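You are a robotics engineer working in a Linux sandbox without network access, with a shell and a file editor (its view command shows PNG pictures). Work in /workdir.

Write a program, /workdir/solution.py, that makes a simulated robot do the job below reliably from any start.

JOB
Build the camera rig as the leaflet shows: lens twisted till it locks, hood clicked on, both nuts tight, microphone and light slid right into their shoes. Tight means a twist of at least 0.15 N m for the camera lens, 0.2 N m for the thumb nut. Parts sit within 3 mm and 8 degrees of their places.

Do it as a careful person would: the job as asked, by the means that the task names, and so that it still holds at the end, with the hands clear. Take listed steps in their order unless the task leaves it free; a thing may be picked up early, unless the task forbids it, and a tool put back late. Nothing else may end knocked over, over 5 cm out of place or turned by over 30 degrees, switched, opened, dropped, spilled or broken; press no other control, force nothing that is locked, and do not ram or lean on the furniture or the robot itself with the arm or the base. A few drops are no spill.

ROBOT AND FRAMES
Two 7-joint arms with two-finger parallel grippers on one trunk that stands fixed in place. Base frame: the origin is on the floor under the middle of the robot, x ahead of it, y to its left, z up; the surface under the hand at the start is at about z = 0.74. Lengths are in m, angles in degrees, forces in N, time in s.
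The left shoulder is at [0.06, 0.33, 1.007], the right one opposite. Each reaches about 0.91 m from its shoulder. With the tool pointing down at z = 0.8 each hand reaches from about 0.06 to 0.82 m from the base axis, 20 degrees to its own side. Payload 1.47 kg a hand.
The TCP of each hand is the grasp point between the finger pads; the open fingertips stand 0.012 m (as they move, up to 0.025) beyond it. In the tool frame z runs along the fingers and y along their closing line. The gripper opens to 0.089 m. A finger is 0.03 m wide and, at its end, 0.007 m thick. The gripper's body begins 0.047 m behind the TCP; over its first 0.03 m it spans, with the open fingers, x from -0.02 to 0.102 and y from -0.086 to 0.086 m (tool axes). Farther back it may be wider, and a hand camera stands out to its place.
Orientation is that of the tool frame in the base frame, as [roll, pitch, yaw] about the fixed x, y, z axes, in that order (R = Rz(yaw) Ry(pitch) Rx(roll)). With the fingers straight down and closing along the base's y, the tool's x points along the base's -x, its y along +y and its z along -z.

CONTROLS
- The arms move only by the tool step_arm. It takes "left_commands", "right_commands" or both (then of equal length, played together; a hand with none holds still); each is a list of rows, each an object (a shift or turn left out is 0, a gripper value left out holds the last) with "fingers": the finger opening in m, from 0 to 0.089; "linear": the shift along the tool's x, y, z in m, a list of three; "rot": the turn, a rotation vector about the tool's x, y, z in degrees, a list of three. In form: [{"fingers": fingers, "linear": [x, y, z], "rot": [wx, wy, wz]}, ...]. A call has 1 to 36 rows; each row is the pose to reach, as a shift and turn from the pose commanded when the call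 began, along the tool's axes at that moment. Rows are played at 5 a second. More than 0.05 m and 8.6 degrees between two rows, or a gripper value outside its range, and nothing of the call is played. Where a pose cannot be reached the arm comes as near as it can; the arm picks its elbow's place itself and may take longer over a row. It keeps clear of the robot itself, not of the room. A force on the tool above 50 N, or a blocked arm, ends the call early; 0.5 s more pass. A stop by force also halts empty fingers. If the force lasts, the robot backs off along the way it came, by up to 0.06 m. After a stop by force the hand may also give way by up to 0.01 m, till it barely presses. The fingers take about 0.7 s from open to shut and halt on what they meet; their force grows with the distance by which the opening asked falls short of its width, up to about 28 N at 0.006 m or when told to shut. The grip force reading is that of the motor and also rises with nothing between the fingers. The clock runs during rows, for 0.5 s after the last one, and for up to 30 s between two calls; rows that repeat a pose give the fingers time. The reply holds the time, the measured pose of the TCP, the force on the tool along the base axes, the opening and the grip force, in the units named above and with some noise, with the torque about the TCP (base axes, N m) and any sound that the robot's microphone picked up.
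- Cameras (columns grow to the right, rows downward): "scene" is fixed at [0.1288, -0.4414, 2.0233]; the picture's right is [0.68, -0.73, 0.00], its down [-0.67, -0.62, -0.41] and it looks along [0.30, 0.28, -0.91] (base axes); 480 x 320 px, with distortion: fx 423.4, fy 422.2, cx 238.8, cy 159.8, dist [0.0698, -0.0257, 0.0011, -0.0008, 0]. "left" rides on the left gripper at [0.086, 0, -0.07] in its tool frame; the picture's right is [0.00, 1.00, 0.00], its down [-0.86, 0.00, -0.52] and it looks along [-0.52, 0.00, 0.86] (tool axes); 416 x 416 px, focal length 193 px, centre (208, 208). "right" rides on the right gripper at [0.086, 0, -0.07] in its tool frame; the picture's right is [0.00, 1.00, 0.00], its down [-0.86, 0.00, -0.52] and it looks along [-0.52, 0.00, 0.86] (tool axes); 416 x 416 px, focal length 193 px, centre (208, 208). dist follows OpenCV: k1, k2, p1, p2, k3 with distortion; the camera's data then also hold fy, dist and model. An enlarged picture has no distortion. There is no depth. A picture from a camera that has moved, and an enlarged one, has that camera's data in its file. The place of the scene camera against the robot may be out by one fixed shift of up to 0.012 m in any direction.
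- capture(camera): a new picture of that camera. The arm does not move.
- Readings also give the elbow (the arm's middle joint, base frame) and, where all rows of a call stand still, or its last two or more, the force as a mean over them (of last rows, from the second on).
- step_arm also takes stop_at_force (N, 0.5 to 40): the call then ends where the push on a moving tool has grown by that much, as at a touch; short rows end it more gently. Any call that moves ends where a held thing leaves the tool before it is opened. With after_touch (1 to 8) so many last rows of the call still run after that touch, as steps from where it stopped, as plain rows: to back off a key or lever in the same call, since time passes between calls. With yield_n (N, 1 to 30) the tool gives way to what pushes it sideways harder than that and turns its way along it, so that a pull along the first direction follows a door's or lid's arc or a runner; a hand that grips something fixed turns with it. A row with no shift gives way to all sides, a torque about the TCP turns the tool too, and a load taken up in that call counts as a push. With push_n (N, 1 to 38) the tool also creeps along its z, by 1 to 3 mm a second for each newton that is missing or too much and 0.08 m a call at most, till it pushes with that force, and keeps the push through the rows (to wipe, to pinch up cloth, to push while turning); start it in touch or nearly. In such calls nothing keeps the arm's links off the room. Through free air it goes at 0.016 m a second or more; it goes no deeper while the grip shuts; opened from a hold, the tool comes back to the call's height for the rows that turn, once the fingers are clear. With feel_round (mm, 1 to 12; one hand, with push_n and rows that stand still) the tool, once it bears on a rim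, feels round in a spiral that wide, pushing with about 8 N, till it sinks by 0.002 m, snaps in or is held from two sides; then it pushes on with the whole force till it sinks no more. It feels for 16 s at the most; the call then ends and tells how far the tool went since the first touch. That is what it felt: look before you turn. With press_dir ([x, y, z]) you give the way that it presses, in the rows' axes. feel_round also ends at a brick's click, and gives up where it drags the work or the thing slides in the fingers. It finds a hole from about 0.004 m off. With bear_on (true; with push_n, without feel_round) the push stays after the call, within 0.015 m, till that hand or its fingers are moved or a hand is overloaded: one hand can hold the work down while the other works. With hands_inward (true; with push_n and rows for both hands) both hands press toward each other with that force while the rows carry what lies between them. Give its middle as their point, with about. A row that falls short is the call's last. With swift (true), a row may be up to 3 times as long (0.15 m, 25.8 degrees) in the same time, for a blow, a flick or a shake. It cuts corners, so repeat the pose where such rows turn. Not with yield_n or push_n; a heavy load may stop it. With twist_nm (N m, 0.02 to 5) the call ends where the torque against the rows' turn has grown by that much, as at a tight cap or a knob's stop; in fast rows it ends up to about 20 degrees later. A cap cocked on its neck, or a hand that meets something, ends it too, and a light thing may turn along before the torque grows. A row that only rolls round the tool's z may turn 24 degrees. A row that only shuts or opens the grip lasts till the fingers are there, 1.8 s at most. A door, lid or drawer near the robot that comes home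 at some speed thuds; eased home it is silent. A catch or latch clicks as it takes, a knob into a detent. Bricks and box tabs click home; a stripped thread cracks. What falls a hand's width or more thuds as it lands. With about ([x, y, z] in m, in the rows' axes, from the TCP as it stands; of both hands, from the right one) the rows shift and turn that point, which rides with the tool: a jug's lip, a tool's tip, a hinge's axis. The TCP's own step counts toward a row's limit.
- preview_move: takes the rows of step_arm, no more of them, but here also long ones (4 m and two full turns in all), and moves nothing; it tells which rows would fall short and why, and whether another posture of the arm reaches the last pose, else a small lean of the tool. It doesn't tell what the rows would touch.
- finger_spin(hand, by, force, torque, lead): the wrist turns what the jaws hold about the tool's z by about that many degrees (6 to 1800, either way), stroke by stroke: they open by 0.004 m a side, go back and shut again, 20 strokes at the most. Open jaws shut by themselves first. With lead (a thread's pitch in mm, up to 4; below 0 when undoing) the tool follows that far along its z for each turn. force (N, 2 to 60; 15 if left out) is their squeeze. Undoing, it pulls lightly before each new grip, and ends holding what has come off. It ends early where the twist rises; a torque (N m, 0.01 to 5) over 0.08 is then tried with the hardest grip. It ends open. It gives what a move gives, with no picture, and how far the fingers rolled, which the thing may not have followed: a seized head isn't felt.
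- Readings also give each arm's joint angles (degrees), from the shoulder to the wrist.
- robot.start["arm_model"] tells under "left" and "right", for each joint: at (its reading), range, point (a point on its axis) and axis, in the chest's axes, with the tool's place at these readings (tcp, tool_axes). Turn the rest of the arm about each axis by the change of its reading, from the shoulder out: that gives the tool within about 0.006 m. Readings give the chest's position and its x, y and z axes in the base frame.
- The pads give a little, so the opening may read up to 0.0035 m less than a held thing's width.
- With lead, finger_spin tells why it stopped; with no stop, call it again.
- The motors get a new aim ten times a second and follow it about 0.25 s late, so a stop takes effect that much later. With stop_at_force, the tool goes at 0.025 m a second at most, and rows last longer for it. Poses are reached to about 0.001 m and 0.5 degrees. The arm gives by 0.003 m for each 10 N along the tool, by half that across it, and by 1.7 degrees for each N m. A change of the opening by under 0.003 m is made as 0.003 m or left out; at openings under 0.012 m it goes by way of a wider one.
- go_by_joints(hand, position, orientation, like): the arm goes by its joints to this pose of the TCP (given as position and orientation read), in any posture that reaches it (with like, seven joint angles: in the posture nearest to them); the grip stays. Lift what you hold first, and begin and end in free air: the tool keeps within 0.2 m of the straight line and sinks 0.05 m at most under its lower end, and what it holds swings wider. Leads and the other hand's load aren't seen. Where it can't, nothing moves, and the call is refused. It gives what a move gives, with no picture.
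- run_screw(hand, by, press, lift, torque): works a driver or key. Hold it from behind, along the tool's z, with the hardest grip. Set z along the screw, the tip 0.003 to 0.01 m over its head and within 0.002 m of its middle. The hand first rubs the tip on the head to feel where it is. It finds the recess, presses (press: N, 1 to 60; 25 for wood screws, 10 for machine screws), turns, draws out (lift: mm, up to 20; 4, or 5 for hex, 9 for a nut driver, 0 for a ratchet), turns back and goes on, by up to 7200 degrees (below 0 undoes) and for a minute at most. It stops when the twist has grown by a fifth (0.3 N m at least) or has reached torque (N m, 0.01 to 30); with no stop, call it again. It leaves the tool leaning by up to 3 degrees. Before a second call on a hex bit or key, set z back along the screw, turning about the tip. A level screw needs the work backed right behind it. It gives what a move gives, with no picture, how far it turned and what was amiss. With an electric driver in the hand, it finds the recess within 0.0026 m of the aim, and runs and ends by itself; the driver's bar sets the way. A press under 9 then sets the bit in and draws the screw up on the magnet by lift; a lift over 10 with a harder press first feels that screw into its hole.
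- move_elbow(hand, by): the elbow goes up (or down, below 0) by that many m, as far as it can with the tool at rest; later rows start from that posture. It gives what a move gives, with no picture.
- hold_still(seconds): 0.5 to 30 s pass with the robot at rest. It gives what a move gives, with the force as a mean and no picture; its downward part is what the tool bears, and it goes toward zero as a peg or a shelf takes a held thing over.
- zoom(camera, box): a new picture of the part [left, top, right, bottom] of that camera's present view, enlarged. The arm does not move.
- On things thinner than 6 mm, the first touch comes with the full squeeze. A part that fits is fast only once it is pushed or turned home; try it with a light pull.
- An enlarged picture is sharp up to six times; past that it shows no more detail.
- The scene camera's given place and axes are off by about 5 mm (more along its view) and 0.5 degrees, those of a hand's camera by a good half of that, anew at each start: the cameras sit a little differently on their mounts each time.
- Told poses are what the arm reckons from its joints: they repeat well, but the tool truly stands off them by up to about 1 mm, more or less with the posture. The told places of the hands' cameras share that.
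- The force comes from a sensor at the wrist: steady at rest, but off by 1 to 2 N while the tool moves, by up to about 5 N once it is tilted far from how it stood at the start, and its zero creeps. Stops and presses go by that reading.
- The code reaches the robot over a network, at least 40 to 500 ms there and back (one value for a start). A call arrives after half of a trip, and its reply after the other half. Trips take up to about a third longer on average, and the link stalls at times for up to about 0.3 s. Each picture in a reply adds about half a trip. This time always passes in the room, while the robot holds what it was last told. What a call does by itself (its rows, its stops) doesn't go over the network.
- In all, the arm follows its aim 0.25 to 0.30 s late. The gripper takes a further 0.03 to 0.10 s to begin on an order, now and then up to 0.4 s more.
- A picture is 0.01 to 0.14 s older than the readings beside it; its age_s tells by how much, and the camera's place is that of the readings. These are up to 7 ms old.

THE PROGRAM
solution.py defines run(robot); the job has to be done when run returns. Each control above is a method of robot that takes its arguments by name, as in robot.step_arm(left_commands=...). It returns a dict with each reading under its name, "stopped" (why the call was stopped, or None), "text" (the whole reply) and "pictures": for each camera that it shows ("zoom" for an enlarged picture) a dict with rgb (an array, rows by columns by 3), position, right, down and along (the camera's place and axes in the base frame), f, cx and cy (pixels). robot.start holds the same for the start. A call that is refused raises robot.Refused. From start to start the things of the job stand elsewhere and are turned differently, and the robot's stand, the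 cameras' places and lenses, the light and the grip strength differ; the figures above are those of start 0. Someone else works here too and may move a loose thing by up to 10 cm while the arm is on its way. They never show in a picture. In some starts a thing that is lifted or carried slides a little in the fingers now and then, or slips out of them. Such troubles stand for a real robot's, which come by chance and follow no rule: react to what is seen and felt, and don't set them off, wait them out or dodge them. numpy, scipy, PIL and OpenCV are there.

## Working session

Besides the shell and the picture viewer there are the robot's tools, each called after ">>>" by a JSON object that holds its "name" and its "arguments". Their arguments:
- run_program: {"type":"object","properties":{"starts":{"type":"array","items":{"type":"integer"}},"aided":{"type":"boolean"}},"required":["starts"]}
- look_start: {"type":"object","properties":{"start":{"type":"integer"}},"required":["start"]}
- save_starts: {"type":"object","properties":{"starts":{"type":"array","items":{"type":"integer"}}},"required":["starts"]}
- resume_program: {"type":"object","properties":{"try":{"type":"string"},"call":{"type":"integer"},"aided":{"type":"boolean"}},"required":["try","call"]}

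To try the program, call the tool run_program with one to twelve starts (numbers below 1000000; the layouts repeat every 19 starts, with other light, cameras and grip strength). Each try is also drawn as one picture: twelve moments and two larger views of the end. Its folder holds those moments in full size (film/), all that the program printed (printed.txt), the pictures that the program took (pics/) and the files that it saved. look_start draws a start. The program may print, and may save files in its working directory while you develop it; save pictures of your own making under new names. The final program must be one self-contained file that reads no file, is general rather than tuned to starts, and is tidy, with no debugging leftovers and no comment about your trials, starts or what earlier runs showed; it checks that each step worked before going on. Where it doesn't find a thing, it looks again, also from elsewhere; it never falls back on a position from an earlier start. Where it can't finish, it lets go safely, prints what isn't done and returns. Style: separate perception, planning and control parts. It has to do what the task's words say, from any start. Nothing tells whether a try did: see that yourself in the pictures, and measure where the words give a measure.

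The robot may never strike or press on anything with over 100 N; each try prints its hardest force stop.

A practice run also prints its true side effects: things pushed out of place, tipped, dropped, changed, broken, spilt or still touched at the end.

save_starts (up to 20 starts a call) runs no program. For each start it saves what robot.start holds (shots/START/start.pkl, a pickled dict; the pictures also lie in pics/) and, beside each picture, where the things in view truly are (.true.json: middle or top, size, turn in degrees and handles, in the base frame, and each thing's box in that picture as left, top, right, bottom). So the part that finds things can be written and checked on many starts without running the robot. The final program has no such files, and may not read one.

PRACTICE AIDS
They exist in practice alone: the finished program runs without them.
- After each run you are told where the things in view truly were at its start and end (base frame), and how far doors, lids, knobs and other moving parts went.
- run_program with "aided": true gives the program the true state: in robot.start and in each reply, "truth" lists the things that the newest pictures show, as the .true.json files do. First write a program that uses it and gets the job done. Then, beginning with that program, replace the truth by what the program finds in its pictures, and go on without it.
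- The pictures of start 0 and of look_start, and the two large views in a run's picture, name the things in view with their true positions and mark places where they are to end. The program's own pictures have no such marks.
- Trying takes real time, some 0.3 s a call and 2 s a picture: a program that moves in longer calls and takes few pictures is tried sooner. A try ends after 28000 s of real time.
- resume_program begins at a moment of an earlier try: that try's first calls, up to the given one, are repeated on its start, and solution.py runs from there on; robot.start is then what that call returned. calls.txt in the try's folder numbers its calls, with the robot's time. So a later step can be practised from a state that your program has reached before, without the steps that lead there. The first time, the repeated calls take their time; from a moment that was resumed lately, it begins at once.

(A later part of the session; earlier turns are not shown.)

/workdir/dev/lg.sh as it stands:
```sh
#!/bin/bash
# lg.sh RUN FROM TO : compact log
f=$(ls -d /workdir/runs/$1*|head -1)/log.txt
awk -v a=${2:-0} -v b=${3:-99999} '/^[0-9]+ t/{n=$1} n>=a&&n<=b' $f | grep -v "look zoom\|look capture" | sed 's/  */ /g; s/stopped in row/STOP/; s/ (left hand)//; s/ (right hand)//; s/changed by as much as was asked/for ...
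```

>>> {"name": "run_program", "arguments": {"starts": [62,39,42,46,47,48,50,52,53], "aided": true}}

```text
start 62: the program ran to its end; ended at 228 s after 113 calls; force stops 0; side effects: rig camera is still touched; picture: runs/045_start62/film.png
truly, at the start (base frame, m): rig base middle [0.714, -0.074, 0.793], turned -87.0 degrees; video camera middle [0.522, -0.031, 0.765], turned -98.0 degrees; battery pack middle [0.834, -0.331, 0.765], turned -103.0 degrees; top bar middle [0.835, -0.111, 0.762], turned -93.0 degrees; wooden grip middle [0.612, -0.132, 0.777], turned 6.0 degrees; wooden grip middle [0.619, -0.016, 0.777], turned 92.0 degrees; shotgun microphone middle [0.503, 0.097, 0.758], turned -43.0 degrees; video light middle [0.591, -0.329, 0.77], turned 14.0 degrees; amber filter middle [0.704, -0.303, 0.774], turned -111.0 degrees; camera lens middle [0.546, -0.141, 0.764], turned -92.0 degrees; lens hood middle [0.522, -0.255, 0.751], turned 164.0 degrees; thumb nut middle [0.585, 0.077, 0.747], turned 48.0 degrees; thumb nut middle [0.58, 0.186, 0.747], turned 171.0 degrees; large sail middle [0.555, -0.458, 0.784], turned -90.0 degrees; large sail middle [0.555, -0.513, 0.784], turned -90.0 degrees; filter block middle [0.703, -0.303, 0.749], turned -111.0 degrees
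truly, at the end (base frame, m): rig base middle [0.704, -0.058, 0.793], turned -87.0 degrees; video camera middle [0.504, 0.011, 0.82], turned -169.0 degrees; battery pack middle [0.737, -0.057, 0.778], turned -87.0 degrees; top bar middle [0.835, -0.111, 0.762], turned -93.0 degrees; wooden grip middle [0.612, -0.132, 0.777], turned 6.0 degrees; wooden grip middle [0.619, -0.016, 0.777], turned 92.0 degrees; shotgun microphone middle [0.503, 0.097, 0.758], turned -43.0 degrees; video light middle [0.591, -0.329, 0.77], turned 14.0 degrees; amber filter middle [0.704, -0.303, 0.774], turned -111.0 degrees; camera lens middle [0.546, -0.141, 0.764], turned -92.0 degrees; lens hood middle [0.522, -0.255, 0.751], turned 164.0 degrees; thumb nut middle [0.585, 0.077, 0.747], turned 48.0 degrees; thumb nut middle [0.58, 0.186, 0.747], turned 171.0 degrees; filter block middle [0.703, -0.303, 0.749], turned -111.0 degrees; bar rest middle [0.835, -0.111, 0.747], turned -93.0 degrees; large sail middle [0.555, -0.458, 0.784], turned -90.0 degrees
CRASH  pixels[:, directions == k])
                                   ~~~~~~~~~~~^^^^^^^^^^^^^^^^^^^^^^^^^^^^^^^^^^^^^^^^^^^^
  File "solution.py", line 743, in sample
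    return cv2.remap(image, pixels[..., 0], pixels[..., 1], cv2.INTER_LINEAR, borderMode=cv2.BORDER_REPLICATE)
           ~~~~~~~~~^^^^^^^^^^^^^^^^^^^^^^^^^^^^^^^^^^^^^^^^^^^^^^^^^^^^^^^^^^^^^^^^^^^^^^^^^^^^^^^^^^^^^^^^^^
cv2.error: OpenCV(4.12.0) /io/opencv/modules/imgproc/src/imgwarp.cpp:1713: error: (-215:Assertion failed) dst.cols < SHRT_MAX && dst.rows < SHRT_MAX && src.cols < SHRT_MAX && src.rows < SHRT_MAX in function 'remap'


real 294 cpu 50

start 39: the program ran to its end; ended at 1615 s after 543 calls; force stops 0; side effects: none; picture: runs/045_start39/film.png
truly, at the start (base frame, m): rig base middle [0.617, -0.11, 0.793], turned -90.0 degrees; video camera middle [0.448, 0.002, 0.765], turned -175.0 degrees; battery pack middle [0.505, -0.094, 0.765], turned -20.0 degrees; top bar middle [0.745, -0.051, 0.762], turned -96.0 degrees; wooden grip middle [0.422, 0.177, 0.777], turned -57.0 degrees; wooden grip middle [0.596, 0.111, 0.777], turned 0.0 degrees; shotgun microphone middle [0.409, 0.097, 0.758], turned -40.0 degrees; video light middle [0.56, -0.292, 0.77], turned 88.0 degrees; amber filter middle [0.627, -0.337, 0.774], turned -105.0 degrees; camera lens middle [0.422, -0.134, 0.764], turned -87.0 degrees; lens hood middle [0.417, -0.376, 0.751], turned 104.0 degrees; thumb nut middle [0.56, 0.064, 0.747], turned 11.0 degrees; thumb nut middle [0.527, 0.132, 0.747], turned -3.0 degrees; large sail middle [0.455, -0.459, 0.784], turned -90.0 degrees
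truly, at the end (base frame, m): rig base middle [0.618, -0.111, 0.793], turned -90.0 degrees; video camera middle [0.598, -0.11, 0.787], turned -90.0 degrees; battery pack middle [0.651, -0.111, 0.778], turned -90.0 degrees; top bar middle [0.601, -0.111, 0.835], turned -90.0 degrees; wooden grip middle [0.601, -0.003, 0.79], turned -66.0 degrees; wooden grip middle [0.601, -0.219, 0.79], turned 61.0 degrees; shotgun microphone middle [0.609, -0.064, 0.854], turned -90.0 degrees; video light middle [0.611, -0.159, 0.866], turned -90.0 degrees; amber filter middle [0.604, -0.16, 0.883], turned -90.0 degrees; camera lens middle [0.554, -0.11, 0.786], turned 90.0 degrees; lens hood middle [0.526, -0.11, 0.786], turned -90.0 degrees; thumb nut middle [0.601, -0.219, 0.843], turned -91.0 degrees; thumb nut middle [0.601, -0.003, 0.843], turned -37.0 degrees; large sail middle [0.455, -0.459, 0.784], turned -90.0 degrees; large sail middle [0.455, -0.514, 0.784], turned -90.0 degrees; large sail middle [0.455, -0.569, 0.784], turned -90.0 degrees
camera: the right hand did not get to its pose (it fell short)
camera: there is no free way for the right arm
camera: there is no free way for the right arm
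camera: the right hand did not get to its pose (it fell short)
BUILT
real 2112 cpu 298

start 42: the program ran to its end; ended at 465 s after 202 calls; force stops 0; side effects: none; picture: runs/045_start42/film.png
truly, at the start (base frame, m): rig base middle [0.619, -0.126, 0.793], turned -87.0 degrees; video camera middle [0.429, -0.019, 0.765], turned -95.0 degrees; battery pack middle [0.749, -0.334, 0.765], turned -171.0 degrees; top bar middle [0.746, -0.141, 0.762], turned -86.0 degrees; wooden grip middle [0.735, 0.022, 0.777], turned 18.0 degrees; wooden grip middle [0.61, 0.093, 0.777], turned 129.0 degrees; shotgun microphone middle [0.394, 0.1, 0.758], turned 55.0 degrees; video light middle [0.503, -0.356, 0.77], turned 155.0 degrees; amber filter middle [0.616, -0.333, 0.774], turned -88.0 degrees; camera lens middle [0.478, -0.134, 0.764], turned -102.0 degrees; lens hood middle [0.407, -0.236, 0.751], turned -88.0 degrees; thumb nut middle [0.508, 0.059, 0.747], turned -25.0 degrees; thumb nut middle [0.525, 0.109, 0.747], turned -175.0 degrees; large sail middle [0.455, -0.458, 0.784], turned -90.0 degrees; filter block middle [0.615, -0.333, 0.749], turned -88.0 degrees; large sail middle [0.455, -0.513, 0.784], turned -90.0 degrees
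truly, at the end (base frame, m): rig base middle [0.616, -0.126, 0.793], turned -87.0 degrees; video camera middle [0.595, -0.127, 0.787], turned -87.0 degrees; battery pack middle [0.648, -0.124, 0.778], turned -87.0 degrees; top bar middle [0.746, -0.141, 0.762], turned -86.0 degrees; wooden grip middle [0.735, 0.022, 0.777], turned 18.0 degrees; wooden grip middle [0.61, 0.093, 0.777], turned 129.0 degrees; shotgun microphone middle [0.394, 0.1, 0.758], turned 55.0 degrees; video light middle [0.503, -0.356, 0.77], turned 155.0 degrees; amber filter middle [0.616, -0.333, 0.774], turned -88.0 degrees; camera lens middle [0.551, -0.129, 0.786], turned 93.0 degrees; lens hood middle [0.407, -0.236, 0.751], turned -88.0 degrees; thumb nut middle [0.508, 0.059, 0.747], turned -25.0 degrees; thumb nut middle [0.525, 0.109, 0.747], turned -175.0 degrees; filter block middle [0.615, -0.333, 0.749], turned -88.0 degrees; bar rest middle [0.746, -0.141, 0.747], turned -86.0 degrees; long mast middle [0.62, -0.465, 0.813], turned -90.0 degrees
lens: the lens is not all the way in
lens: there is no free way for the right arm
lens: there is no free way for the right arm
lens: there is no free way for the left arm
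lens: there is no free way for the left arm
lens: there is no free way for the left arm
GAVE UP giving up on the lens
real 517 cpu 100

start 46: the program ran to its end; ended at 1648 s after 580 calls; force stops 0; side effects: none; picture: runs/045_start46/film.png
truly, at the start (base frame, m): rig base middle [0.621, -0.105, 0.793], turned -95.0 degrees; video camera middle [0.438, -0.024, 0.765], turned -4.0 degrees; battery pack middle [0.44, -0.34, 0.765], turned -45.0 degrees; top bar middle [0.739, -0.078, 0.762], turned -91.0 degrees; wooden grip middle [0.663, 0.106, 0.777], turned -86.0 degrees; wooden grip middle [0.562, 0.17, 0.777], turned -131.0 degrees; shotgun microphone middle [0.404, 0.062, 0.758], turned 85.0 degrees; video light middle [0.515, -0.375, 0.77], turned 97.0 degrees; amber filter middle [0.676, -0.369, 0.774], turned -121.0 degrees; camera lens middle [0.494, -0.135, 0.764], turned -159.0 degrees; lens hood middle [0.408, -0.216, 0.751], turned -83.0 degrees; thumb nut middle [0.496, 0.057, 0.747], turned -144.0 degrees; thumb nut middle [0.469, 0.137, 0.747], turned -91.0 degrees; large sail middle [0.455, -0.458, 0.784], turned -90.0 degrees; large sail middle [0.455, -0.513, 0.784], turned -90.0 degrees; long mast middle [0.62, -0.465, 0.813], turned -90.0 degrees
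truly, at the end (base frame, m): rig base middle [0.626, -0.103, 0.793], turned -94.0 degrees; video camera middle [0.606, -0.102, 0.787], turned -94.0 degrees; battery pack middle [0.658, -0.106, 0.778], turned -94.0 degrees; top bar middle [0.609, -0.102, 0.835], turned -94.0 degrees; wooden grip middle [0.601, -0.21, 0.79], turned -179.0 degrees; wooden grip middle [0.617, 0.006, 0.79], turned -106.0 degrees; shotgun microphone middle [0.619, -0.054, 0.854], turned -94.0 degrees; video light middle [0.616, -0.15, 0.866], turned -94.0 degrees; amber filter middle [0.609, -0.149, 0.883], turned 86.0 degrees; camera lens middle [0.562, -0.099, 0.786], turned -94.0 degrees; lens hood middle [0.533, -0.097, 0.786], turned -94.0 degrees; thumb nut middle [0.601, -0.21, 0.843], turned -168.0 degrees; thumb nut middle [0.617, 0.005, 0.843], turned -106.0 degrees; large sail middle [0.455, -0.458, 0.784], turned -90.0 degrees; large sail middle [0.455, -0.513, 0.784], turned -90.0 degrees; large sail middle [0.455, -0.568, 0.784], turned -90.0 degrees
battery: it slipped
microphone: the microphone is not in its place
BUILT
real 2262 cpu 331

start 47: the program ran to its end; ended at 1503 s after 556 calls; force stops 0; side effects: none; picture: runs/045_start47/film.png
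truly, at the start (base frame, m): rig base middle [0.618, -0.232, 0.793], turned 88.0 degrees; video camera middle [0.449, -0.096, 0.765], turned -11.0 degrees; battery pack middle [0.4, -0.431, 0.765], turned 20.0 degrees; top bar middle [0.731, -0.151, 0.762], turned -90.0 degrees; wooden grip middle [0.662, -0.042, 0.777], turned -57.0 degrees; wooden grip middle [0.422, -0.018, 0.777], turned 97.0 degrees; shotgun microphone middle [0.36, 0.028, 0.758], turned -158.0 degrees; video light middle [0.552, -0.407, 0.77], turned 165.0 degrees; amber filter middle [0.634, -0.474, 0.774], turned -81.0 degrees; camera lens middle [0.452, -0.267, 0.764], turned 10.0 degrees; lens hood middle [0.372, -0.316, 0.751], turned 10.0 degrees; thumb nut middle [0.559, -0.012, 0.747], turned -56.0 degrees; thumb nut middle [0.482, 0.054, 0.747], turned 65.0 degrees; large sail middle [0.455, -0.559, 0.784], turned -90.0 degrees; large sail middle [0.455, -0.614, 0.784], turned -90.0 degrees; long mast middle [0.62, -0.565, 0.813], turned -90.0 degrees
truly, at the end (base frame, m): rig base middle [0.62, -0.233, 0.793], turned -92.0 degrees; video camera middle [0.6, -0.232, 0.787], turned -92.0 degrees; battery pack middle [0.652, -0.234, 0.778], turned -92.0 degrees; top bar middle [0.603, -0.233, 0.835], turned -92.0 degrees; wooden grip middle [0.599, -0.34, 0.79], turned -1.0 degrees; wooden grip middle [0.607, -0.124, 0.79], turned 95.0 degrees; shotgun microphone middle [0.612, -0.185, 0.854], turned -92.0 degrees; video light middle [0.612, -0.281, 0.866], turned -92.0 degrees; amber filter middle [0.606, -0.28, 0.883], turned -92.0 degrees; camera lens middle [0.556, -0.23, 0.786], turned -92.0 degrees; lens hood middle [0.527, -0.229, 0.786], turned -92.0 degrees; thumb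 nut middle [0.599, -0.34, 0.843], turned -58.0 degrees; thumb nut middle [0.606, -0.124, 0.843], turned 21.0 degrees; large sail middle [0.455, -0.559, 0.784], turned -90.0 degrees; large sail middle [0.455, -0.614, 0.784], turned -90.0 degrees; large sail middle [0.455, -0.669, 0.784], turned -90.0 degrees
right nut: the right nut is not where it was
BUILT
real 2051 cpu 309

start 48: the program ran to its end; ended at 661 s after 301 calls; force stops 0; side effects: rig bar is still touched; picture: runs/045_start48/film.png
truly, at the start (base frame, m): rig base middle [0.618, -0.06, 0.793], turned -90.0 degrees; video camera middle [0.407, 0.026, 0.765], turned -69.0 degrees; battery pack middle [0.709, -0.299, 0.765], turned -64.0 degrees; top bar middle [0.745, -0.036, 0.762], turned -82.0 degrees; wooden grip middle [0.599, 0.132, 0.777], turned 130.0 degrees; wooden grip middle [0.725, 0.174, 0.777], turned 81.0 degrees; shotgun microphone middle [0.43, 0.186, 0.758], turned 5.0 degrees; video light middle [0.526, -0.237, 0.77], turned -84.0 degrees; amber filter middle [0.631, -0.31, 0.774], turned -76.0 degrees; camera lens middle [0.47, -0.142, 0.764], turned -113.0 degrees; lens hood middle [0.396, -0.236, 0.751], turned 74.0 degrees; thumb nut middle [0.497, 0.037, 0.747], turned -13.0 degrees; thumb nut middle [0.498, 0.112, 0.747], turned -119.0 degrees; large sail middle [0.455, -0.408, 0.784], turned -90.0 degrees; large sail middle [0.455, -0.463, 0.784], turned -90.0 degrees; long mast middle [0.62, -0.415, 0.813], turned -90.0 degrees
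truly, at the end (base frame, m): rig base middle [0.623, -0.057, 0.793], turned -91.0 degrees; video camera middle [0.602, -0.057, 0.787], turned -91.0 degrees; battery pack middle [0.655, -0.058, 0.778], turned -91.0 degrees; top bar middle [0.606, -0.056, 0.886], turned -91.0 degrees; wooden grip middle [0.604, -0.164, 0.79], turned 69.0 degrees; wooden grip middle [0.608, 0.051, 0.79], turned -9.0 degrees; shotgun microphone middle [0.43, 0.186, 0.758], turned 5.0 degrees; video light middle [0.526, -0.237, 0.77], turned -84.0 degrees; amber filter middle [0.631, -0.31, 0.774], turned -76.0 degrees; camera lens middle [0.558, -0.056, 0.786], turned 89.0 degrees; lens hood middle [0.53, -0.056, 0.786], turned 89.0 degrees; thumb nut middle [0.497, 0.037, 0.747], turned -13.0 degrees; thumb nut middle [0.498, 0.112, 0.747], turned -119.0 degrees; bar rest middle [0.745, -0.036, 0.747], turned -82.0 degrees; rig leaflet middle [0.903, -0.034, 0.873], turned -91.0 degrees; filter block middle [0.63, -0.311, 0.749], turned -76.0 degrees
CRASH  pixels[:, directions == k])
                                   ~~~~~~~~~~~^^^^^^^^^^^^^^^^^^^^^^^^^^^^^^^^^^^^^^^^^^^^
  File "solution.py", line 743, in sample
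    return cv2.remap(image, pixels[..., 0], pixels[..., 1], cv2.INTER_LINEAR, borderMode=cv2.BORDER_REPLICATE)
           ~~~~~~~~~^^^^^^^^^^^^^^^^^^^^^^^^^^^^^^^^^^^^^^^^^^^^^^^^^^^^^^^^^^^^^^^^^^^^^^^^^^^^^^^^^^^^^^^^^^
cv2.error: OpenCV(4.12.0) /io/opencv/modules/imgproc/src/imgwarp.cpp:1713: error: (-215:Assertion failed) dst.cols < SHRT_MAX && dst.rows < SHRT_MAX && src.cols < SHRT_MAX && src.rows < SHRT_MAX in function 'remap'


real 755 cpu 162

start 50: the program ran to its end; ended at 1461 s after 587 calls; force stops 0; side effects: none; picture: runs/045_start50/film.png
truly, at the start (base frame, m): rig base middle [0.576, -0.008, 0.793], turned -81.0 degrees; video camera middle [0.434, 0.069, 0.765], turned -86.0 degrees; battery pack middle [0.446, -0.283, 0.765], turned -175.0 degrees; top bar middle [0.723, 0.122, 0.762], turned -88.0 degrees; wooden grip middle [0.362, 0.134, 0.777], turned 81.0 degrees; wooden grip middle [0.552, 0.209, 0.777], turned 87.0 degrees; shotgun microphone middle [0.411, 0.247, 0.758], turned 97.0 degrees; video light middle [0.494, -0.207, 0.77], turned -52.0 degrees; amber filter middle [0.578, -0.21, 0.774], turned -66.0 degrees; camera lens middle [0.426, -0.047, 0.764], turned -110.0 degrees; lens hood middle [0.37, -0.176, 0.751], turned -75.0 degrees; thumb nut middle [0.606, 0.207, 0.747], turned 113.0 degrees; thumb nut middle [0.59, 0.257, 0.747], turned 93.0 degrees; large sail middle [0.455, -0.359, 0.784], turned -90.0 degrees; filter block middle [0.577, -0.211, 0.749], turned -66.0 degrees; large sail middle [0.455, -0.414, 0.784], turned -90.0 degrees
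truly, at the end (base frame, m): rig base middle [0.58, -0.009, 0.793], turned -83.0 degrees; video camera middle [0.559, -0.012, 0.787], turned -83.0 degrees; battery pack middle [0.611, -0.005, 0.778], turned 97.0 degrees; top bar middle [0.562, -0.012, 0.835], turned -83.0 degrees; wooden grip middle [0.576, -0.118, 0.79], turned 79.0 degrees; wooden grip middle [0.549, 0.095, 0.79], turned 93.0 degrees; shotgun microphone middle [0.564, 0.037, 0.854], turned -83.0 degrees; video light middle [0.579, -0.058, 0.866], turned -83.0 degrees; amber filter middle [0.573, -0.058, 0.883], turned -83.0 degrees; camera lens middle [0.515, -0.017, 0.786], turned 97.0 degrees; lens hood middle [0.487, -0.021, 0.786], turned -83.0 degrees; thumb nut middle [0.549, 0.096, 0.843], turned 68.0 degrees; thumb nut middle [0.576, -0.119, 0.843], turned 61.0 degrees; large sail middle [0.455, -0.414, 0.784], turned -90.0 degrees; large sail middle [0.455, -0.469, 0.784], turned -90.0 degrees; large sail middle [0.455, -0.359, 0.784], turned -90.0 degrees
right grip: the right grip did not go into its place
left nut: it slipped
review lost ['right nut']
BUILT
real 1889 cpu 261

start 52: the program ran to its end; ended at 201 s after 97 calls; force stops 0; side effects: rig camera is still touched; picture: runs/045_start52/film.png
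truly, at the start (base frame, m): rig base middle [0.618, -0.102, 0.793], turned -93.0 degrees; video camera middle [0.415, -0.022, 0.765], turned -145.0 degrees; battery pack middle [0.398, -0.296, 0.765], turned 37.0 degrees; top bar middle [0.737, -0.138, 0.762], turned -98.0 degrees; wooden grip middle [0.467, 0.081, 0.777], turned 89.0 degrees; wooden grip middle [0.713, 0.103, 0.777], turned 124.0 degrees; shotgun microphone middle [0.368, 0.1, 0.758], turned 8.0 degrees; video light middle [0.476, -0.31, 0.77], turned 61.0 degrees; amber filter middle [0.727, -0.331, 0.774], turned -115.0 degrees; camera lens middle [0.364, -0.138, 0.764], turned -96.0 degrees; lens hood middle [0.498, -0.134, 0.751], turned -86.0 degrees; thumb nut middle [0.591, 0.067, 0.747], turned 123.0 degrees; thumb nut middle [0.468, 0.156, 0.747], turned -123.0 degrees; large sail middle [0.455, -0.459, 0.784], turned -90.0 degrees
truly, at the end (base frame, m): rig base middle [0.618, -0.102, 0.793], turned -93.0 degrees; video camera middle [0.482, -0.015, 0.859], turned -38.0 degrees; battery pack middle [0.651, -0.104, 0.778], turned -93.0 degrees; top bar middle [0.737, -0.138, 0.762], turned -98.0 degrees; wooden grip middle [0.467, 0.081, 0.777], turned 89.0 degrees; wooden grip middle [0.713, 0.103, 0.777], turned 124.0 degrees; shotgun microphone middle [0.368, 0.1, 0.758], turned 8.0 degrees; video light middle [0.476, -0.31, 0.77], turned 61.0 degrees; amber filter middle [0.727, -0.331, 0.774], turned -115.0 degrees; camera lens middle [0.364, -0.138, 0.764], turned -96.0 degrees; lens hood middle [0.498, -0.134, 0.751], turned -86.0 degrees; thumb nut middle [0.591, 0.067, 0.747], turned 123.0 degrees; thumb nut middle [0.468, 0.156, 0.747], turned -123.0 degrees; bar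 rest middle [0.737, -0.138, 0.747], turned -98.0 degrees; large sail middle [0.455, -0.459, 0.784], turned -90.0 degrees; filter block middle [0.726, -0.331, 0.749], turned -115.0 degrees
CRASH  pixels[:, directions == k])
                                   ~~~~~~~~~~~^^^^^^^^^^^^^^^^^^^^^^^^^^^^^^^^^^^^^^^^^^^^
  File "solution.py", line 743, in sample
    return cv2.remap(image, pixels[..., 0], pixels[..., 1], cv2.INTER_LINEAR, borderMode=cv2.BORDER_REPLICATE)
           ~~~~~~~~~^^^^^^^^^^^^^^^^^^^^^^^^^^^^^^^^^^^^^^^^^^^^^^^^^^^^^^^^^^^^^^^^^^^^^^^^^^^^^^^^^^^^^^^^^^
cv2.error: OpenCV(4.12.0) /io/opencv/modules/imgproc/src/imgwarp.cpp:1713: error: (-215:Assertion failed) dst.cols < SHRT_MAX && dst.rows < SHRT_MAX && src.cols < SHRT_MAX && src.rows < SHRT_MAX in function 'remap'


real 262 cpu 46

start 53: the program ran to its end; ended at 1652 s after 644 calls; force stops 0; side effects: none; picture: runs/045_start53/film.png
truly, at the start (base frame, m): rig base middle [0.622, -0.112, 0.793], turned -91.0 degrees; video camera middle [0.426, -0.021, 0.765], turned -47.0 degrees; battery pack middle [0.558, -0.442, 0.765], turned -69.0 degrees; top bar middle [0.741, -0.068, 0.762], turned -96.0 degrees; wooden grip middle [0.412, 0.157, 0.777], turned 176.0 degrees; wooden grip middle [0.607, 0.084, 0.777], turned -108.0 degrees; shotgun microphone middle [0.408, 0.085, 0.758], turned -83.0 degrees; video light middle [0.486, -0.283, 0.77], turned -107.0 degrees; amber filter middle [0.585, -0.321, 0.774], turned -102.0 degrees; camera lens middle [0.4, -0.131, 0.764], turned -98.0 degrees; lens hood middle [0.408, -0.33, 0.751], turned -151.0 degrees; thumb nut middle [0.544, 0.099, 0.747], turned -8.0 degrees; thumb nut middle [0.592, 0.15, 0.747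], turned -163.0 degrees; large sail middle [0.455, -0.458, 0.784], turned -90.0 degrees; filter block middle [0.584, -0.321, 0.749], turned -102.0 degrees; large sail middle [0.455, -0.513, 0.784], turned -90.0 degrees
truly, at the end (base frame, m): rig base middle [0.618, -0.108, 0.793], turned -90.0 degrees; video camera middle [0.597, -0.108, 0.787], turned -90.0 degrees; battery pack middle [0.65, -0.109, 0.778], turned 90.0 degrees; top bar middle [0.601, -0.109, 0.835], turned -90.0 degrees; wooden grip middle [0.601, -0.001, 0.79], turned 177.0 degrees; wooden grip middle [0.601, -0.217, 0.79], turned -48.0 degrees; shotgun microphone middle [0.608, -0.061, 0.854], turned -90.0 degrees; video light middle [0.612, -0.157, 0.866], turned -89.0 degrees; amber filter middle [0.605, -0.158, 0.883], turned -89.0 degrees; camera lens middle [0.553, -0.108, 0.786], turned 90.0 degrees; lens hood middle [0.524, -0.108, 0.786], turned 90.0 degrees; thumb nut middle [0.601, -0.216, 0.843], turned -42.0 degrees; thumb nut middle [0.6, 0.0, 0.843], turned 174.0 degrees; large sail middle [0.455, -0.458, 0.784], turned -90.0 degrees; large sail middle [0.455, -0.513, 0.784], turned -90.0 degrees; large sail middle [0.455, -0.568, 0.784], turned -90.0 degrees
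lens: the left hand did not get to its pose (it fell short)
BUILT
real 2114 cpu 284
```

```bash
cd /workdir && cat src/30_vision.py
```

```text
# ======================================================================================
# Perception: pictures and the fitting of edges
# ======================================================================================

# Spans of brightness, redness and blueness of each paint, as logarithms against the table's colour.
PAINTS = {
    "table": ((-0.3, 0.25), (-0.03, 0.04), (-0.05, 0.025)),
    "dark": ((-4, -0.75), (-0.06, 0.08), (-0.06, 0.07)),
    "slate": ((-0.85, -0.28), (-0.08, 0.0), (0.055, 0.15)),
    "foam": ((-1.2, -0.55), (-0.06, 0.02), (0.0, 0.09)),
    "metal": ((-0.8, 0.8), (-0.06, 0.01), (0.02, 0.1)),
    "panel": ((-1.2, 0.3), (-0.02, 0.1), (-0.2, 0.0)),
    "glass": ((-1.5, -0.6), (-0.8, -0.15), (0.12, 0.34)),
    "blue": ((-1.2, 0.0), (-0.6, -0.08), (0.2, 0.8)),
    "red": ((-1.6, 0.1), (0.25, 1.6), (-0.1, 0.1)),
    "wood": ((-1.3, -0.1), (0.18, 0.35), (-0.45, -0.15)),
    "amber": ((-1.1, 0.0), (0.34, 0.65), (-1.4, -0.4)),
}
LAYERS = [*PAINTS, "print"]


def camera_pose(picture):
    axes = np.column_stack([picture["right"], picture["down"], picture["along"]])
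    return pose(Rotation.from_matrix(axes).as_matrix(), picture["position"])


class View:
    """A picture of a hand's camera.

    told is the camera's pose as the robot gives it, error the known part of the arm's error in that, and
    doubt the size of the rest in mm. grippers are the shapes and poses of the hands when it was taken.
    """

    def __init__(self, picture, hand, grippers):
        self.hand, self.grippers, self.told = hand, grippers, camera_pose(picture)
        self.error, self.doubt = np.eye(4), 0.5
        self.rgb = np.asarray(picture["rgb"])
        self.image = cv2.GaussianBlur(np.sqrt(self.rgb.astype(np.float32) + 4) * 16, (0, 0), 0.7)
        self.f = float(picture["f"])
        self.centre = np.array([picture["cx"], picture["cy"]], float) - 0.5

    @property
    def camera(self):
        return self.told @ self.hand.flaw @ self.error

    def project(self, points):
        """Pixels of points given in the camera's frame."""
        return points[..., :2] / np.maximum(points[..., 2:], 1e-3) * self.f + self.centre

    def holds(self, pixels, margin=0):
        size = np.array(self.rgb.shape[1::-1]) - 1
        return ((pixels >= margin) & (pixels <= size - margin)).all(-1)

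    def stamp(self, mask, corners, value):
        """Fills in the pixels that a convex solid covers."""
        corners = apply(inverse(self.camera), corners)
        if corners[:, 2].min() > 0.01:
            cv2.fillConvexPoly(mask, cv2.convexHull(self.project(corners).round().astype(np.int32)), value)

    def open_pixels(self):
        """Which pixels show the room and not a gripper."""
        mask = np.ones(self.rgb.shape[:2], np.uint8)
        for shape, at in self.grippers:
            for solid in shape.solids:
                self.stamp(mask, apply(at, solid), 0)
        mask[int(self.centre[1] + 0.7 * self.f):] = 0
        return cv2.erode(mask, np.ones((11, 11), np.uint8))

    def paints(self):
        """How well each pixel matches each paint, from 0 to 1; print is told by its many edges."""
        rgb = cv2.GaussianBlur(self.rgb.astype(np.float32), (0, 0), 0.8) + 8
        pixels = rgb[self.open_pixels > 0]
        grey = pixels[np.ptp(np.log(pixels / self.hand.tint), axis=1) < 0.1]
        table = np.median(grey[grey.mean(1) > 0.7 * np.percentile(grey.mean(1), 97)], 0) if len(grey) else 2 * self.hand.tint
        rgb = rgb / np.float32(table)
        features = np.log(np.dstack([rgb.mean(2), rgb[..., 0] / rgb[..., 1], rgb[..., 2] / rgb[..., 1]]))
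        excess = [(features - np.clip(features, *spans.T)) / np.float32((0.12, 0.04, 0.022))
                  for spans in np.float32(list(PAINTS.values()))]
        busy = np.minimum(2 * cv2.GaussianBlur(np.max(self.edge_maps, 0), (0, 0), 3), 1)
        return np.array([*np.exp(-0.5 * np.sum(np.square(excess), 3)), busy])

    def explained(self, things):
        """How well each pixel matches a paint that one of the things has there."""
        masks = np.zeros(self.paints.shape, np.uint8)
        for thing in things:
            for solid, paint in zip(thing.shape.solids, thing.shape.paints):
                self.stamp(masks[LAYERS.index(paint)], apply(thing.pose, solid), 1)
        return np.max(masks * self.paints, 0)

    def homography(self, plane):
        """Takes the coordinates (u, v, 1) of a plane, given by its two steps and its origin, to pixels."""
        camera = self.camera
        lens = np.array([[self.f, 0, self.centre[0]], [0, self.f, self.centre[1]], [0, 0, 1]])
        return lens @ camera[:3, :3].T @ np.column_stack([plane[0], plane[1], plane[2] - camera[:3, 3]])

    def sample(self, image, pixels):
        pixels = pixels.astype(np.float32)
        return cv2.remap(image, pixels[..., 0], pixels[..., 1], cv2.INTER_LINEAR, borderMode=cv2.BORDER_REPLICATE)

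    def edge_maps(self):
        """How clear an edge each pixel is, from 0 to 1, across each of eight directions."""
        down, right = np.gradient(cv2.GaussianBlur(self.image, (0, 0), 0.8), axis=(0, 1))
        slopes = [np.linalg.norm(right * np.cos(a) + down * np.sin(a), axis=2) for a in np.arange(8) * np.pi / 8]
        return [np.clip((2 * slopes[k] - slopes[k - 4]) / 6 - 0.3, 0, 1).astype(np.float32) for k in range(8)]

    def edge_strength(self, pixels, normals, blur):
        """The edge maps at sets of pixels, each pixel in the direction of its normal."""
        directions = np.round(np.arctan2(normals[:, 1], normals[:, 0]) / (np.pi / 8)).astype(int) % 8
        strength = np.zeros(pixels.shape[:2], np.float32)
        for k in np.unique(directions):
            edges = cv2.GaussianBlur(self.edge_maps[k], (0, 0), 0.7 * blur)
            strength[:, directions == k] = self.sample(np.sqrt(edges), pixels[:, directions == k])
        return strength * self.holds(pixels)


class Outline:
    """The edges of one shape in one view.

    placing(x) is the shape's pose in the camera's frame; it depends on the unknowns x that are listed.
    """

    CONTRAST = 2.0

    def __init__(self, view, shape, placing, unknowns, covers):
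        self.view, self.shape, self.placing, self.unknowns, self.covers = view, shape, placing, unknowns, covers

    def trace(self, x):
        """Works out which edge points show when the unknowns are x."""
        t = self.placing(x)
        points, across = self.shape.outline(inverse(t)[:3, 3])
        seen = apply(t, points)
        keep = self.view.holds(self.view.project(seen), 4) & (seen[:, 2] > 0.03)
        for shape, at in self.covers:
            if keep.any():
                keep[keep] = ~shape.hides(apply(inverse(at), seen[keep]), inverse(at)[:3, 3], 1.0 * MM)
        self.points, seen = points[keep], seen[keep]
        self.normals = unit((across[keep] @ t[:3, :3].T)[:, :2])
        self.scale = self.view.f / seen[:, 2]

    def pixels(self, x):
        return self.view.project(apply(self.placing(x), self.points))

    def search(self, x, reach):
        """Finds for each point the picture's edge within that many metres across it."""
        start = self.pixels(x)
        self.found = start
        self.strength = self.hits = np.zeros(len(start))
        if not len(start):
            return
        window = np.maximum(reach * self.scale, 1.5)[:, None]
        half = int(min(window.max(), 60)) + 2
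        steps = np.arange(-half, half + 1.0)
        line = start[:, None] + steps[:, None] * self.normals[:, None]
        side = self.normals[:, None, ::-1] * (1, -1)
        profile = sum(self.view.sample(self.view.image, line + k * side) for k in (-1.5, 0, 1.5)) / 3
        slope = np.linalg.norm(np.gradient(profile, axis=1), axis=2) / np.sqrt(3)
        left, middle, right = slope[:, :-2], slope[:, 1:-1], slope[:, 2:]
        peak = (middle >= left) & (middle > right) & (np.abs(steps[1:-1]) <= window)
        merit = peak * np.sqrt(middle) * np.exp(-(steps[1:-1] / window) ** 2)
        pick = np.arange(len(start)), merit.argmax(1)
        a, b, c = left[pick], middle[pick], right[pick]
        offset = steps[1:-1][pick[1]] + np.clip(0.5 * (c - a) / np.maximum(2 * b - a - c, 1e-6), -0.5, 0.5)
        self.found = start + offset[:, None] * self.normals
        self.strength = (merit[pick] > 0) * np.clip((b - 0.4 * self.CONTRAST) / self.CONTRAST, 0, 1)

    def misfit(self, x):
        """How far each point is from its edge, in metres."""
        return np.sum((self.pixels(x) - self.found) * self.normals, 1) / self.scale

    def slopes(self, x, spread):
        """How the misfits change with each unknown, counted in its spread."""
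        here, slopes = self.misfit(x), np.zeros((len(self.points), len(x)))
        for k in self.unknowns[spread[self.unknowns] > 0]:
            slopes[:, k] = (self.misfit(x + 1e-3 * spread * (np.arange(len(x)) == k)) - here) / 1e-3
        return slopes


def fit_edges(outlines, spread, reaches):
    """Finds the unknowns that lay the outlines on the pictures' edges.

    spread is how far each unknown may be expected from 0; reaches are the search distances in mm,
    one for each round.
    """
    x, traced = np.zeros(len(spread)), np.inf
    for reach in np.array(reaches) * MM:
        for outline in outlines:
            if reach < 0.6 * traced or reach > 3 * MM:
                outline.trace(x)
            outline.search(x, reach)
        traced = reach if reach < 0.6 * traced else traced
        used = [o for o in outlines if len(o.points)]
        if not used:
            break
        strength = np.concatenate([o.strength for o in used])
        pixel = 1 / np.concatenate([o.scale for o in used])
        r = np.concatenate([o.misfit(x) for o in used])
        jacobian = np.vstack([o.slopes(x, spread) for o in used])
        step = np.zeros(len(x))
        for width in (0.6, 0.45, 0.3, 0.3):
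            outlier = (r + jacobian @ step) / np.hypot(width * reach, 0.5 * pixel)
            weight = strength / (pixel ** 2 + (0.25 * MM) ** 2) / (1 + outlier ** 2) ** 2
            normal = jacobian.T @ (jacobian * weight[:, None]) + np.eye(len(x))
            step = -np.linalg.solve(normal, jacobian.T @ (weight * r) + x / np.maximum(spread, 1e-12))
        x = x + step * spread
        for o in used:
            o.hits = o.strength * (np.abs(o.misfit(x)) < np.hypot(0.4 * MM, 0.9 / o.scale))
    return x
```

```bash
cd /workdir && grep -n "^##" runs/045_start42/log.txt | head; W=230 dev/lg.sh 045_start42 135 202
```

```text
252:## lens: the lens is not all the way in
257:## lens: there is no free way for the right arm
258:## lens: there is no free way for the right arm
259:## lens: there is no free way for the left arm
260:## lens: there is no free way for the left arm
261:## lens: there is no free way for the left arm
262:## GAVE UP giving up on the lens
263:## real 517 cpu 100
 locate_rig base moved 0.7 mm 0.2 deg [0.82] err[1.3 0.5 1.1] 
 locate_held lens moved 0.3 mm 0.5 deg [0.82] err[1.9 0.4 0.3] 
136 t338 cpu3.8 twist_on>lined_up>glide l [ 516.7 -130.8 792.6] F[ 0.3 0.2 -1.4] g52.9 
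137 t340 twist_on>lined_up>touch {'saf': 4} l [ 535.2 -129.9 792.2] F[ 0. 0.1 -1.2] g52.9 
 locate_rig base moved 0.4 mm 0.0 deg [0.82] err[1.6 0.3 1.3] 
 locate_held lens moved 0.2 mm 0.2 deg [0.85] err[ 2. 0.7 -0. ] 
140 t346 cpu3.4 twist_on>lined_up>settle l [ 535.2 -129.8 792.4] F[ 0. 0.3 -1.2] g52.9 
141 t347 twist_on>lined_up>settle l [ 536.6 -130.1 792.5] F[ 0.6 0.7 -1.3] g52.9 
142 t348 twist_on>lined_up>settle l [ 535.8 -129.8 793.1] F[ 0.3 0.2 -1.6] g52.9 
143 t350 twist_on>taps>glide l [ 536.9 -130. 792.8] F[ 0.4 0.2 -1.5] g52.9 
144 t351 twist_on>taps>settle l [ 536.9 -130. 792.9] F[ 0.41 0.2 -1.44] g52.9 
145 t353 twist_on>taps>settle l [ 536.9 -129.8 792.4] F[ 0.1 0.5 -1.3] g52.9 
146 t354 twist_on>taps>settle l [ 536.9 -129.9 792.5] F[ 0.1 0.6 -1.4] g52.9 
147 t357 twist_on>taps>touch {'saf': 2.5} l [ 544.8 -129.6 792.6] F[ 0.5 0.3 -0.9] g52.9 STOP 10: force 
148 t359 twist_on>shove>nudge l [ 544.7 -129.6 792.6] F[ 0.77 0.22 -0.61] g52.9 
149 t361 twist_on>shove>nudge l [ 544.8 -129.6 792.6] F[-2.19 0.64 0.1 ] g52.9 
150 t363 twist_on>twist>turn_by l [ 544.8 -129.6 792.7] F[-2.21 0.61 0.05] g52.9 
151 t368 work>twist_on>twist {'twist_nm': 0.15} l [ 545.1 -133.9 791.8] F[-2.64 1.19 -0.04] g52.9 
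152 t370 twist_on>holds_fast>nudge l [ 543.9 -133.7 791.8] F[ 1.75 0.75 -0.95] g52.9 
153 t372 twist_on>holds_fast>nudge l [ 545. -134.3 791.8] F[-2.51 1.49 1.08] g52.9 
154 t374 twist_on>taps>glide l [ 540.5 -128.6 792.8] F[ 7. -1.4 -1.3] g52.9 
155 t376 twist_on>taps>glide l [ 534. -130.7 792.5] F[ 0.3 0.5 -1. ] g52.9 
156 t377 twist_on>taps>settle l [ 533.8 -131.5 791.7] F[ 0.5 0.4 -1.2] g52.9 
157 t378 twist_on>taps>settle l [ 536.1 -130. 792. ] F[ 0.3 0. -1.3] g52.9 
158 t380 twist_on>taps>settle l [ 536.9 -130.5 791.8] F[-0.4 0.5 -0.9] g52.9 
159 t381 twist_on>taps>touch {'saf': 2.5} l [ 537.4 -130.3 791.9] F[-0.4 0.4 -1.1] g52.9 STOP 3: force 
160 t383 twist_on>taps>glide l [ 537.3 -130.4 791.8] F[-0.25 0.49 -0.92] g52.9 
161 t384 twist_on>taps>glide l [ 540. -128.5 792.3] F[ 0.3 -0.1 -0.8] g52.9 
162 t386 twist_on>taps>settle l [ 537.5 -130. 793.1] F[ 0.6 0.1 -1.1] g52.9 
163 t387 twist_on>taps>settle l [ 537.1 -130.8 793.7] F[ 0. 0.2 -1.6] g52.9 
164 t389 twist_on>taps>touch {'saf': 2.5} l [ 538. -130. 793.2] F[-0.5 1. -1. ] g52.9 STOP 4: force 
165 t390 twist_on>taps>glide l [ 536.6 -130.7 793.8] F[ 0.4 0.2 -1.3] g52.9 
166 t392 twist_on>taps>settle l [ 536.3 -128.5 792.4] F[ 0.3 0.1 -1.1] g52.9 
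167 t393 twist_on>taps>settle l [ 537.8 -128.7 792.9] F[ 0.2 0.4 -1.3] g52.9 
168 t394 twist_on>taps>settle l [ 537. -128.2 792.3] F[-0.1 0.5 -1.4] g52.9 
169 t396 twist_on>taps>touch {'saf': 2.5} l [ 538.4 -129.1 792.1] F[-0.5 0.6 -0.9] g52.9 STOP 4: force 
170 t398 twist_on>taps>glide l [ 537. -128.6 791.4] F[ 0.4 0.6 -1.4] g52.9 
171 t399 twist_on>taps>settle l [ 536.7 -130.8 791.4] F[ 0.3 0.5 -1. ] g52.9 
172 t400 twist_on>taps>settle l [ 536.8 -130.8 791.5] F[-0.1 0.5 -1.3] g52.9 
173 t402 twist_on>taps>settle l [ 537.1 -131. 792.3] F[-1.9 1.8 -0.9] g52.9 
174 t403 twist_on>taps>touch {'saf': 2.5} l [ 537.2 -130.9 792.3] F[-0.4 1.2 -0.7] g52.9 STOP 3: force 
175 t404 twist_on>taps>glide l [ 537.1 -130.9 792.1] F[-0.19 1.05 -0.82] g52.9 
176 t406 twist_on>taps>settle l [ 536.6 -129.7 793.7] F[ 0.4 0.4 -1.6] g52.9 
177 t407 twist_on>taps>settle l [ 536.6 -129.7 793.6] F[ 0.3 0.3 -1.7] g52.9 
178 t409 twist_on>taps>settle l [ 536.9 -128.5 794.1] F[ 0.2 0.2 -1.5] g52.9 
179 t411 twist_on>taps>touch {'saf': 2.5} l [ 541. -129.1 793.5] F[-0.8 -0.6 -3.7] g52.9 STOP 6: force 
180 t412 twist_on>twist>turn_by l [ 541. -129.1 793.6] F[-1.04 -0.51 -4.09] g52.9 
181 t420 work>twist_on>twist {'twist_nm': 0.15} l [ 541.2 -133.5 792.4] F[ 0.38 0.4 -4.22] g52.9 
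182 t422 twist_on>holds_fast>nudge l [ 540.5 -133. 792.5] F[ 4.42 -0.05 -4.99] g52.9 
183 t424 twist_on>holds_fast>nudge l [ 541. -133.4 792.3] F[ 0.69 0.39 -3.97] g52.9 
184 t426 work>twist_on>set_fingers l [ 541.1 -133.3 793. ] F[ 0.43 0.36 -1.22] g63.2 
185 t428 work>twist_on>glide l [ 540.6 -128.9 794.5] F[ 0.7 -0.1 0.1] g63.2 
186 t430 work>twist_on>set_fingers l [ 540.6 -128.9 794.5] F[ 0.21 0.45 -0.06] g53.6 
187 t432 twist_on>twist>turn_by l [ 540.6 -128.9 794.5] F[ 0.25 0.61 -0.04] g53.6 
188 t436 work>twist_on>twist {'twist_nm': 0.15} l [ 541. -131.7 793.7] F[0.7 1. 0. ] g53.6 STOP 14: the torque grew by the amount asked 
189 t438 twist><genexpr>>turn_by l [ 541.1 -131.8 793.8] F[ 0.54 0.91 -0.21] g53.6 
190 t440 twist><genexpr>>turn_by l [ 541. -132.1 793.6] F[0.45 0.86 0.03] g53.6 
191 t442 twist><genexpr>>turn_by l [ 540.9 -132.5 793.7] F[ 0.31 0.9 -0.4 ] g53.6 
192 t443 twist><genexpr>>turn_by l [ 540.9 -132.6 793.6] F[0.47 0.7 0.34] g53.6 
193 t445 twist><genexpr>>turn_by l [ 541. -132.9 793.7] F[ 0.02 1.28 -0.51] g53.6 
194 t447 twist><genexpr>>turn_by l [ 541. -133.6 794.4] F[-0.61 1.32 2.32] g53.6 
195 t448 twist_on>let_go>set_fingers l [ 540.4 -132.1 793.5] F[0.4 0.44 0.05] g62.1 
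196 t451 let_go>back_off>glide l [ 499.5 -158.9 828.6] F[ 0.7 0.8 -0.2] g62.1 
 locate_rig base moved 3.3 mm 0.3 deg [0.62] err[1.2 1.1 1.9] 
 locate_seated lens moved 2.2 mm 0.4 deg [0.82] err[-0.2 0.6 0.6] [2.13 0.3 0.41]
## lens: the lens is not all the way in
199 t458 cpu4.5 recover>withdraw>set_fingers l [ 499.7 -158.6 828.5] F[ 0.68 0.76 -0.21] g71.6 
200 t460 withdraw>back_off>glide l [ 458.2 -184.9 863.8] F[ 0.9 0.5 -0.1] g71.6 
201 t463 work>recover>rise l [ 458.9 -183.7 1000.3] F[0.8 0.8 0.2] g72.1 
202 t465 work>recover>rise r [ 586.6 -198.5 1000.3] F[-0.7 0.2 -0.3] g87.6 
## lens: there is no free way for the right arm
## lens: there is no free way for the right arm
## lens: there is no free way for the left arm
## lens: there is no free way for the left arm
## lens: there is no free way for the left arm
## GAVE UP giving up on the lens
## real 517 cpu 100
```

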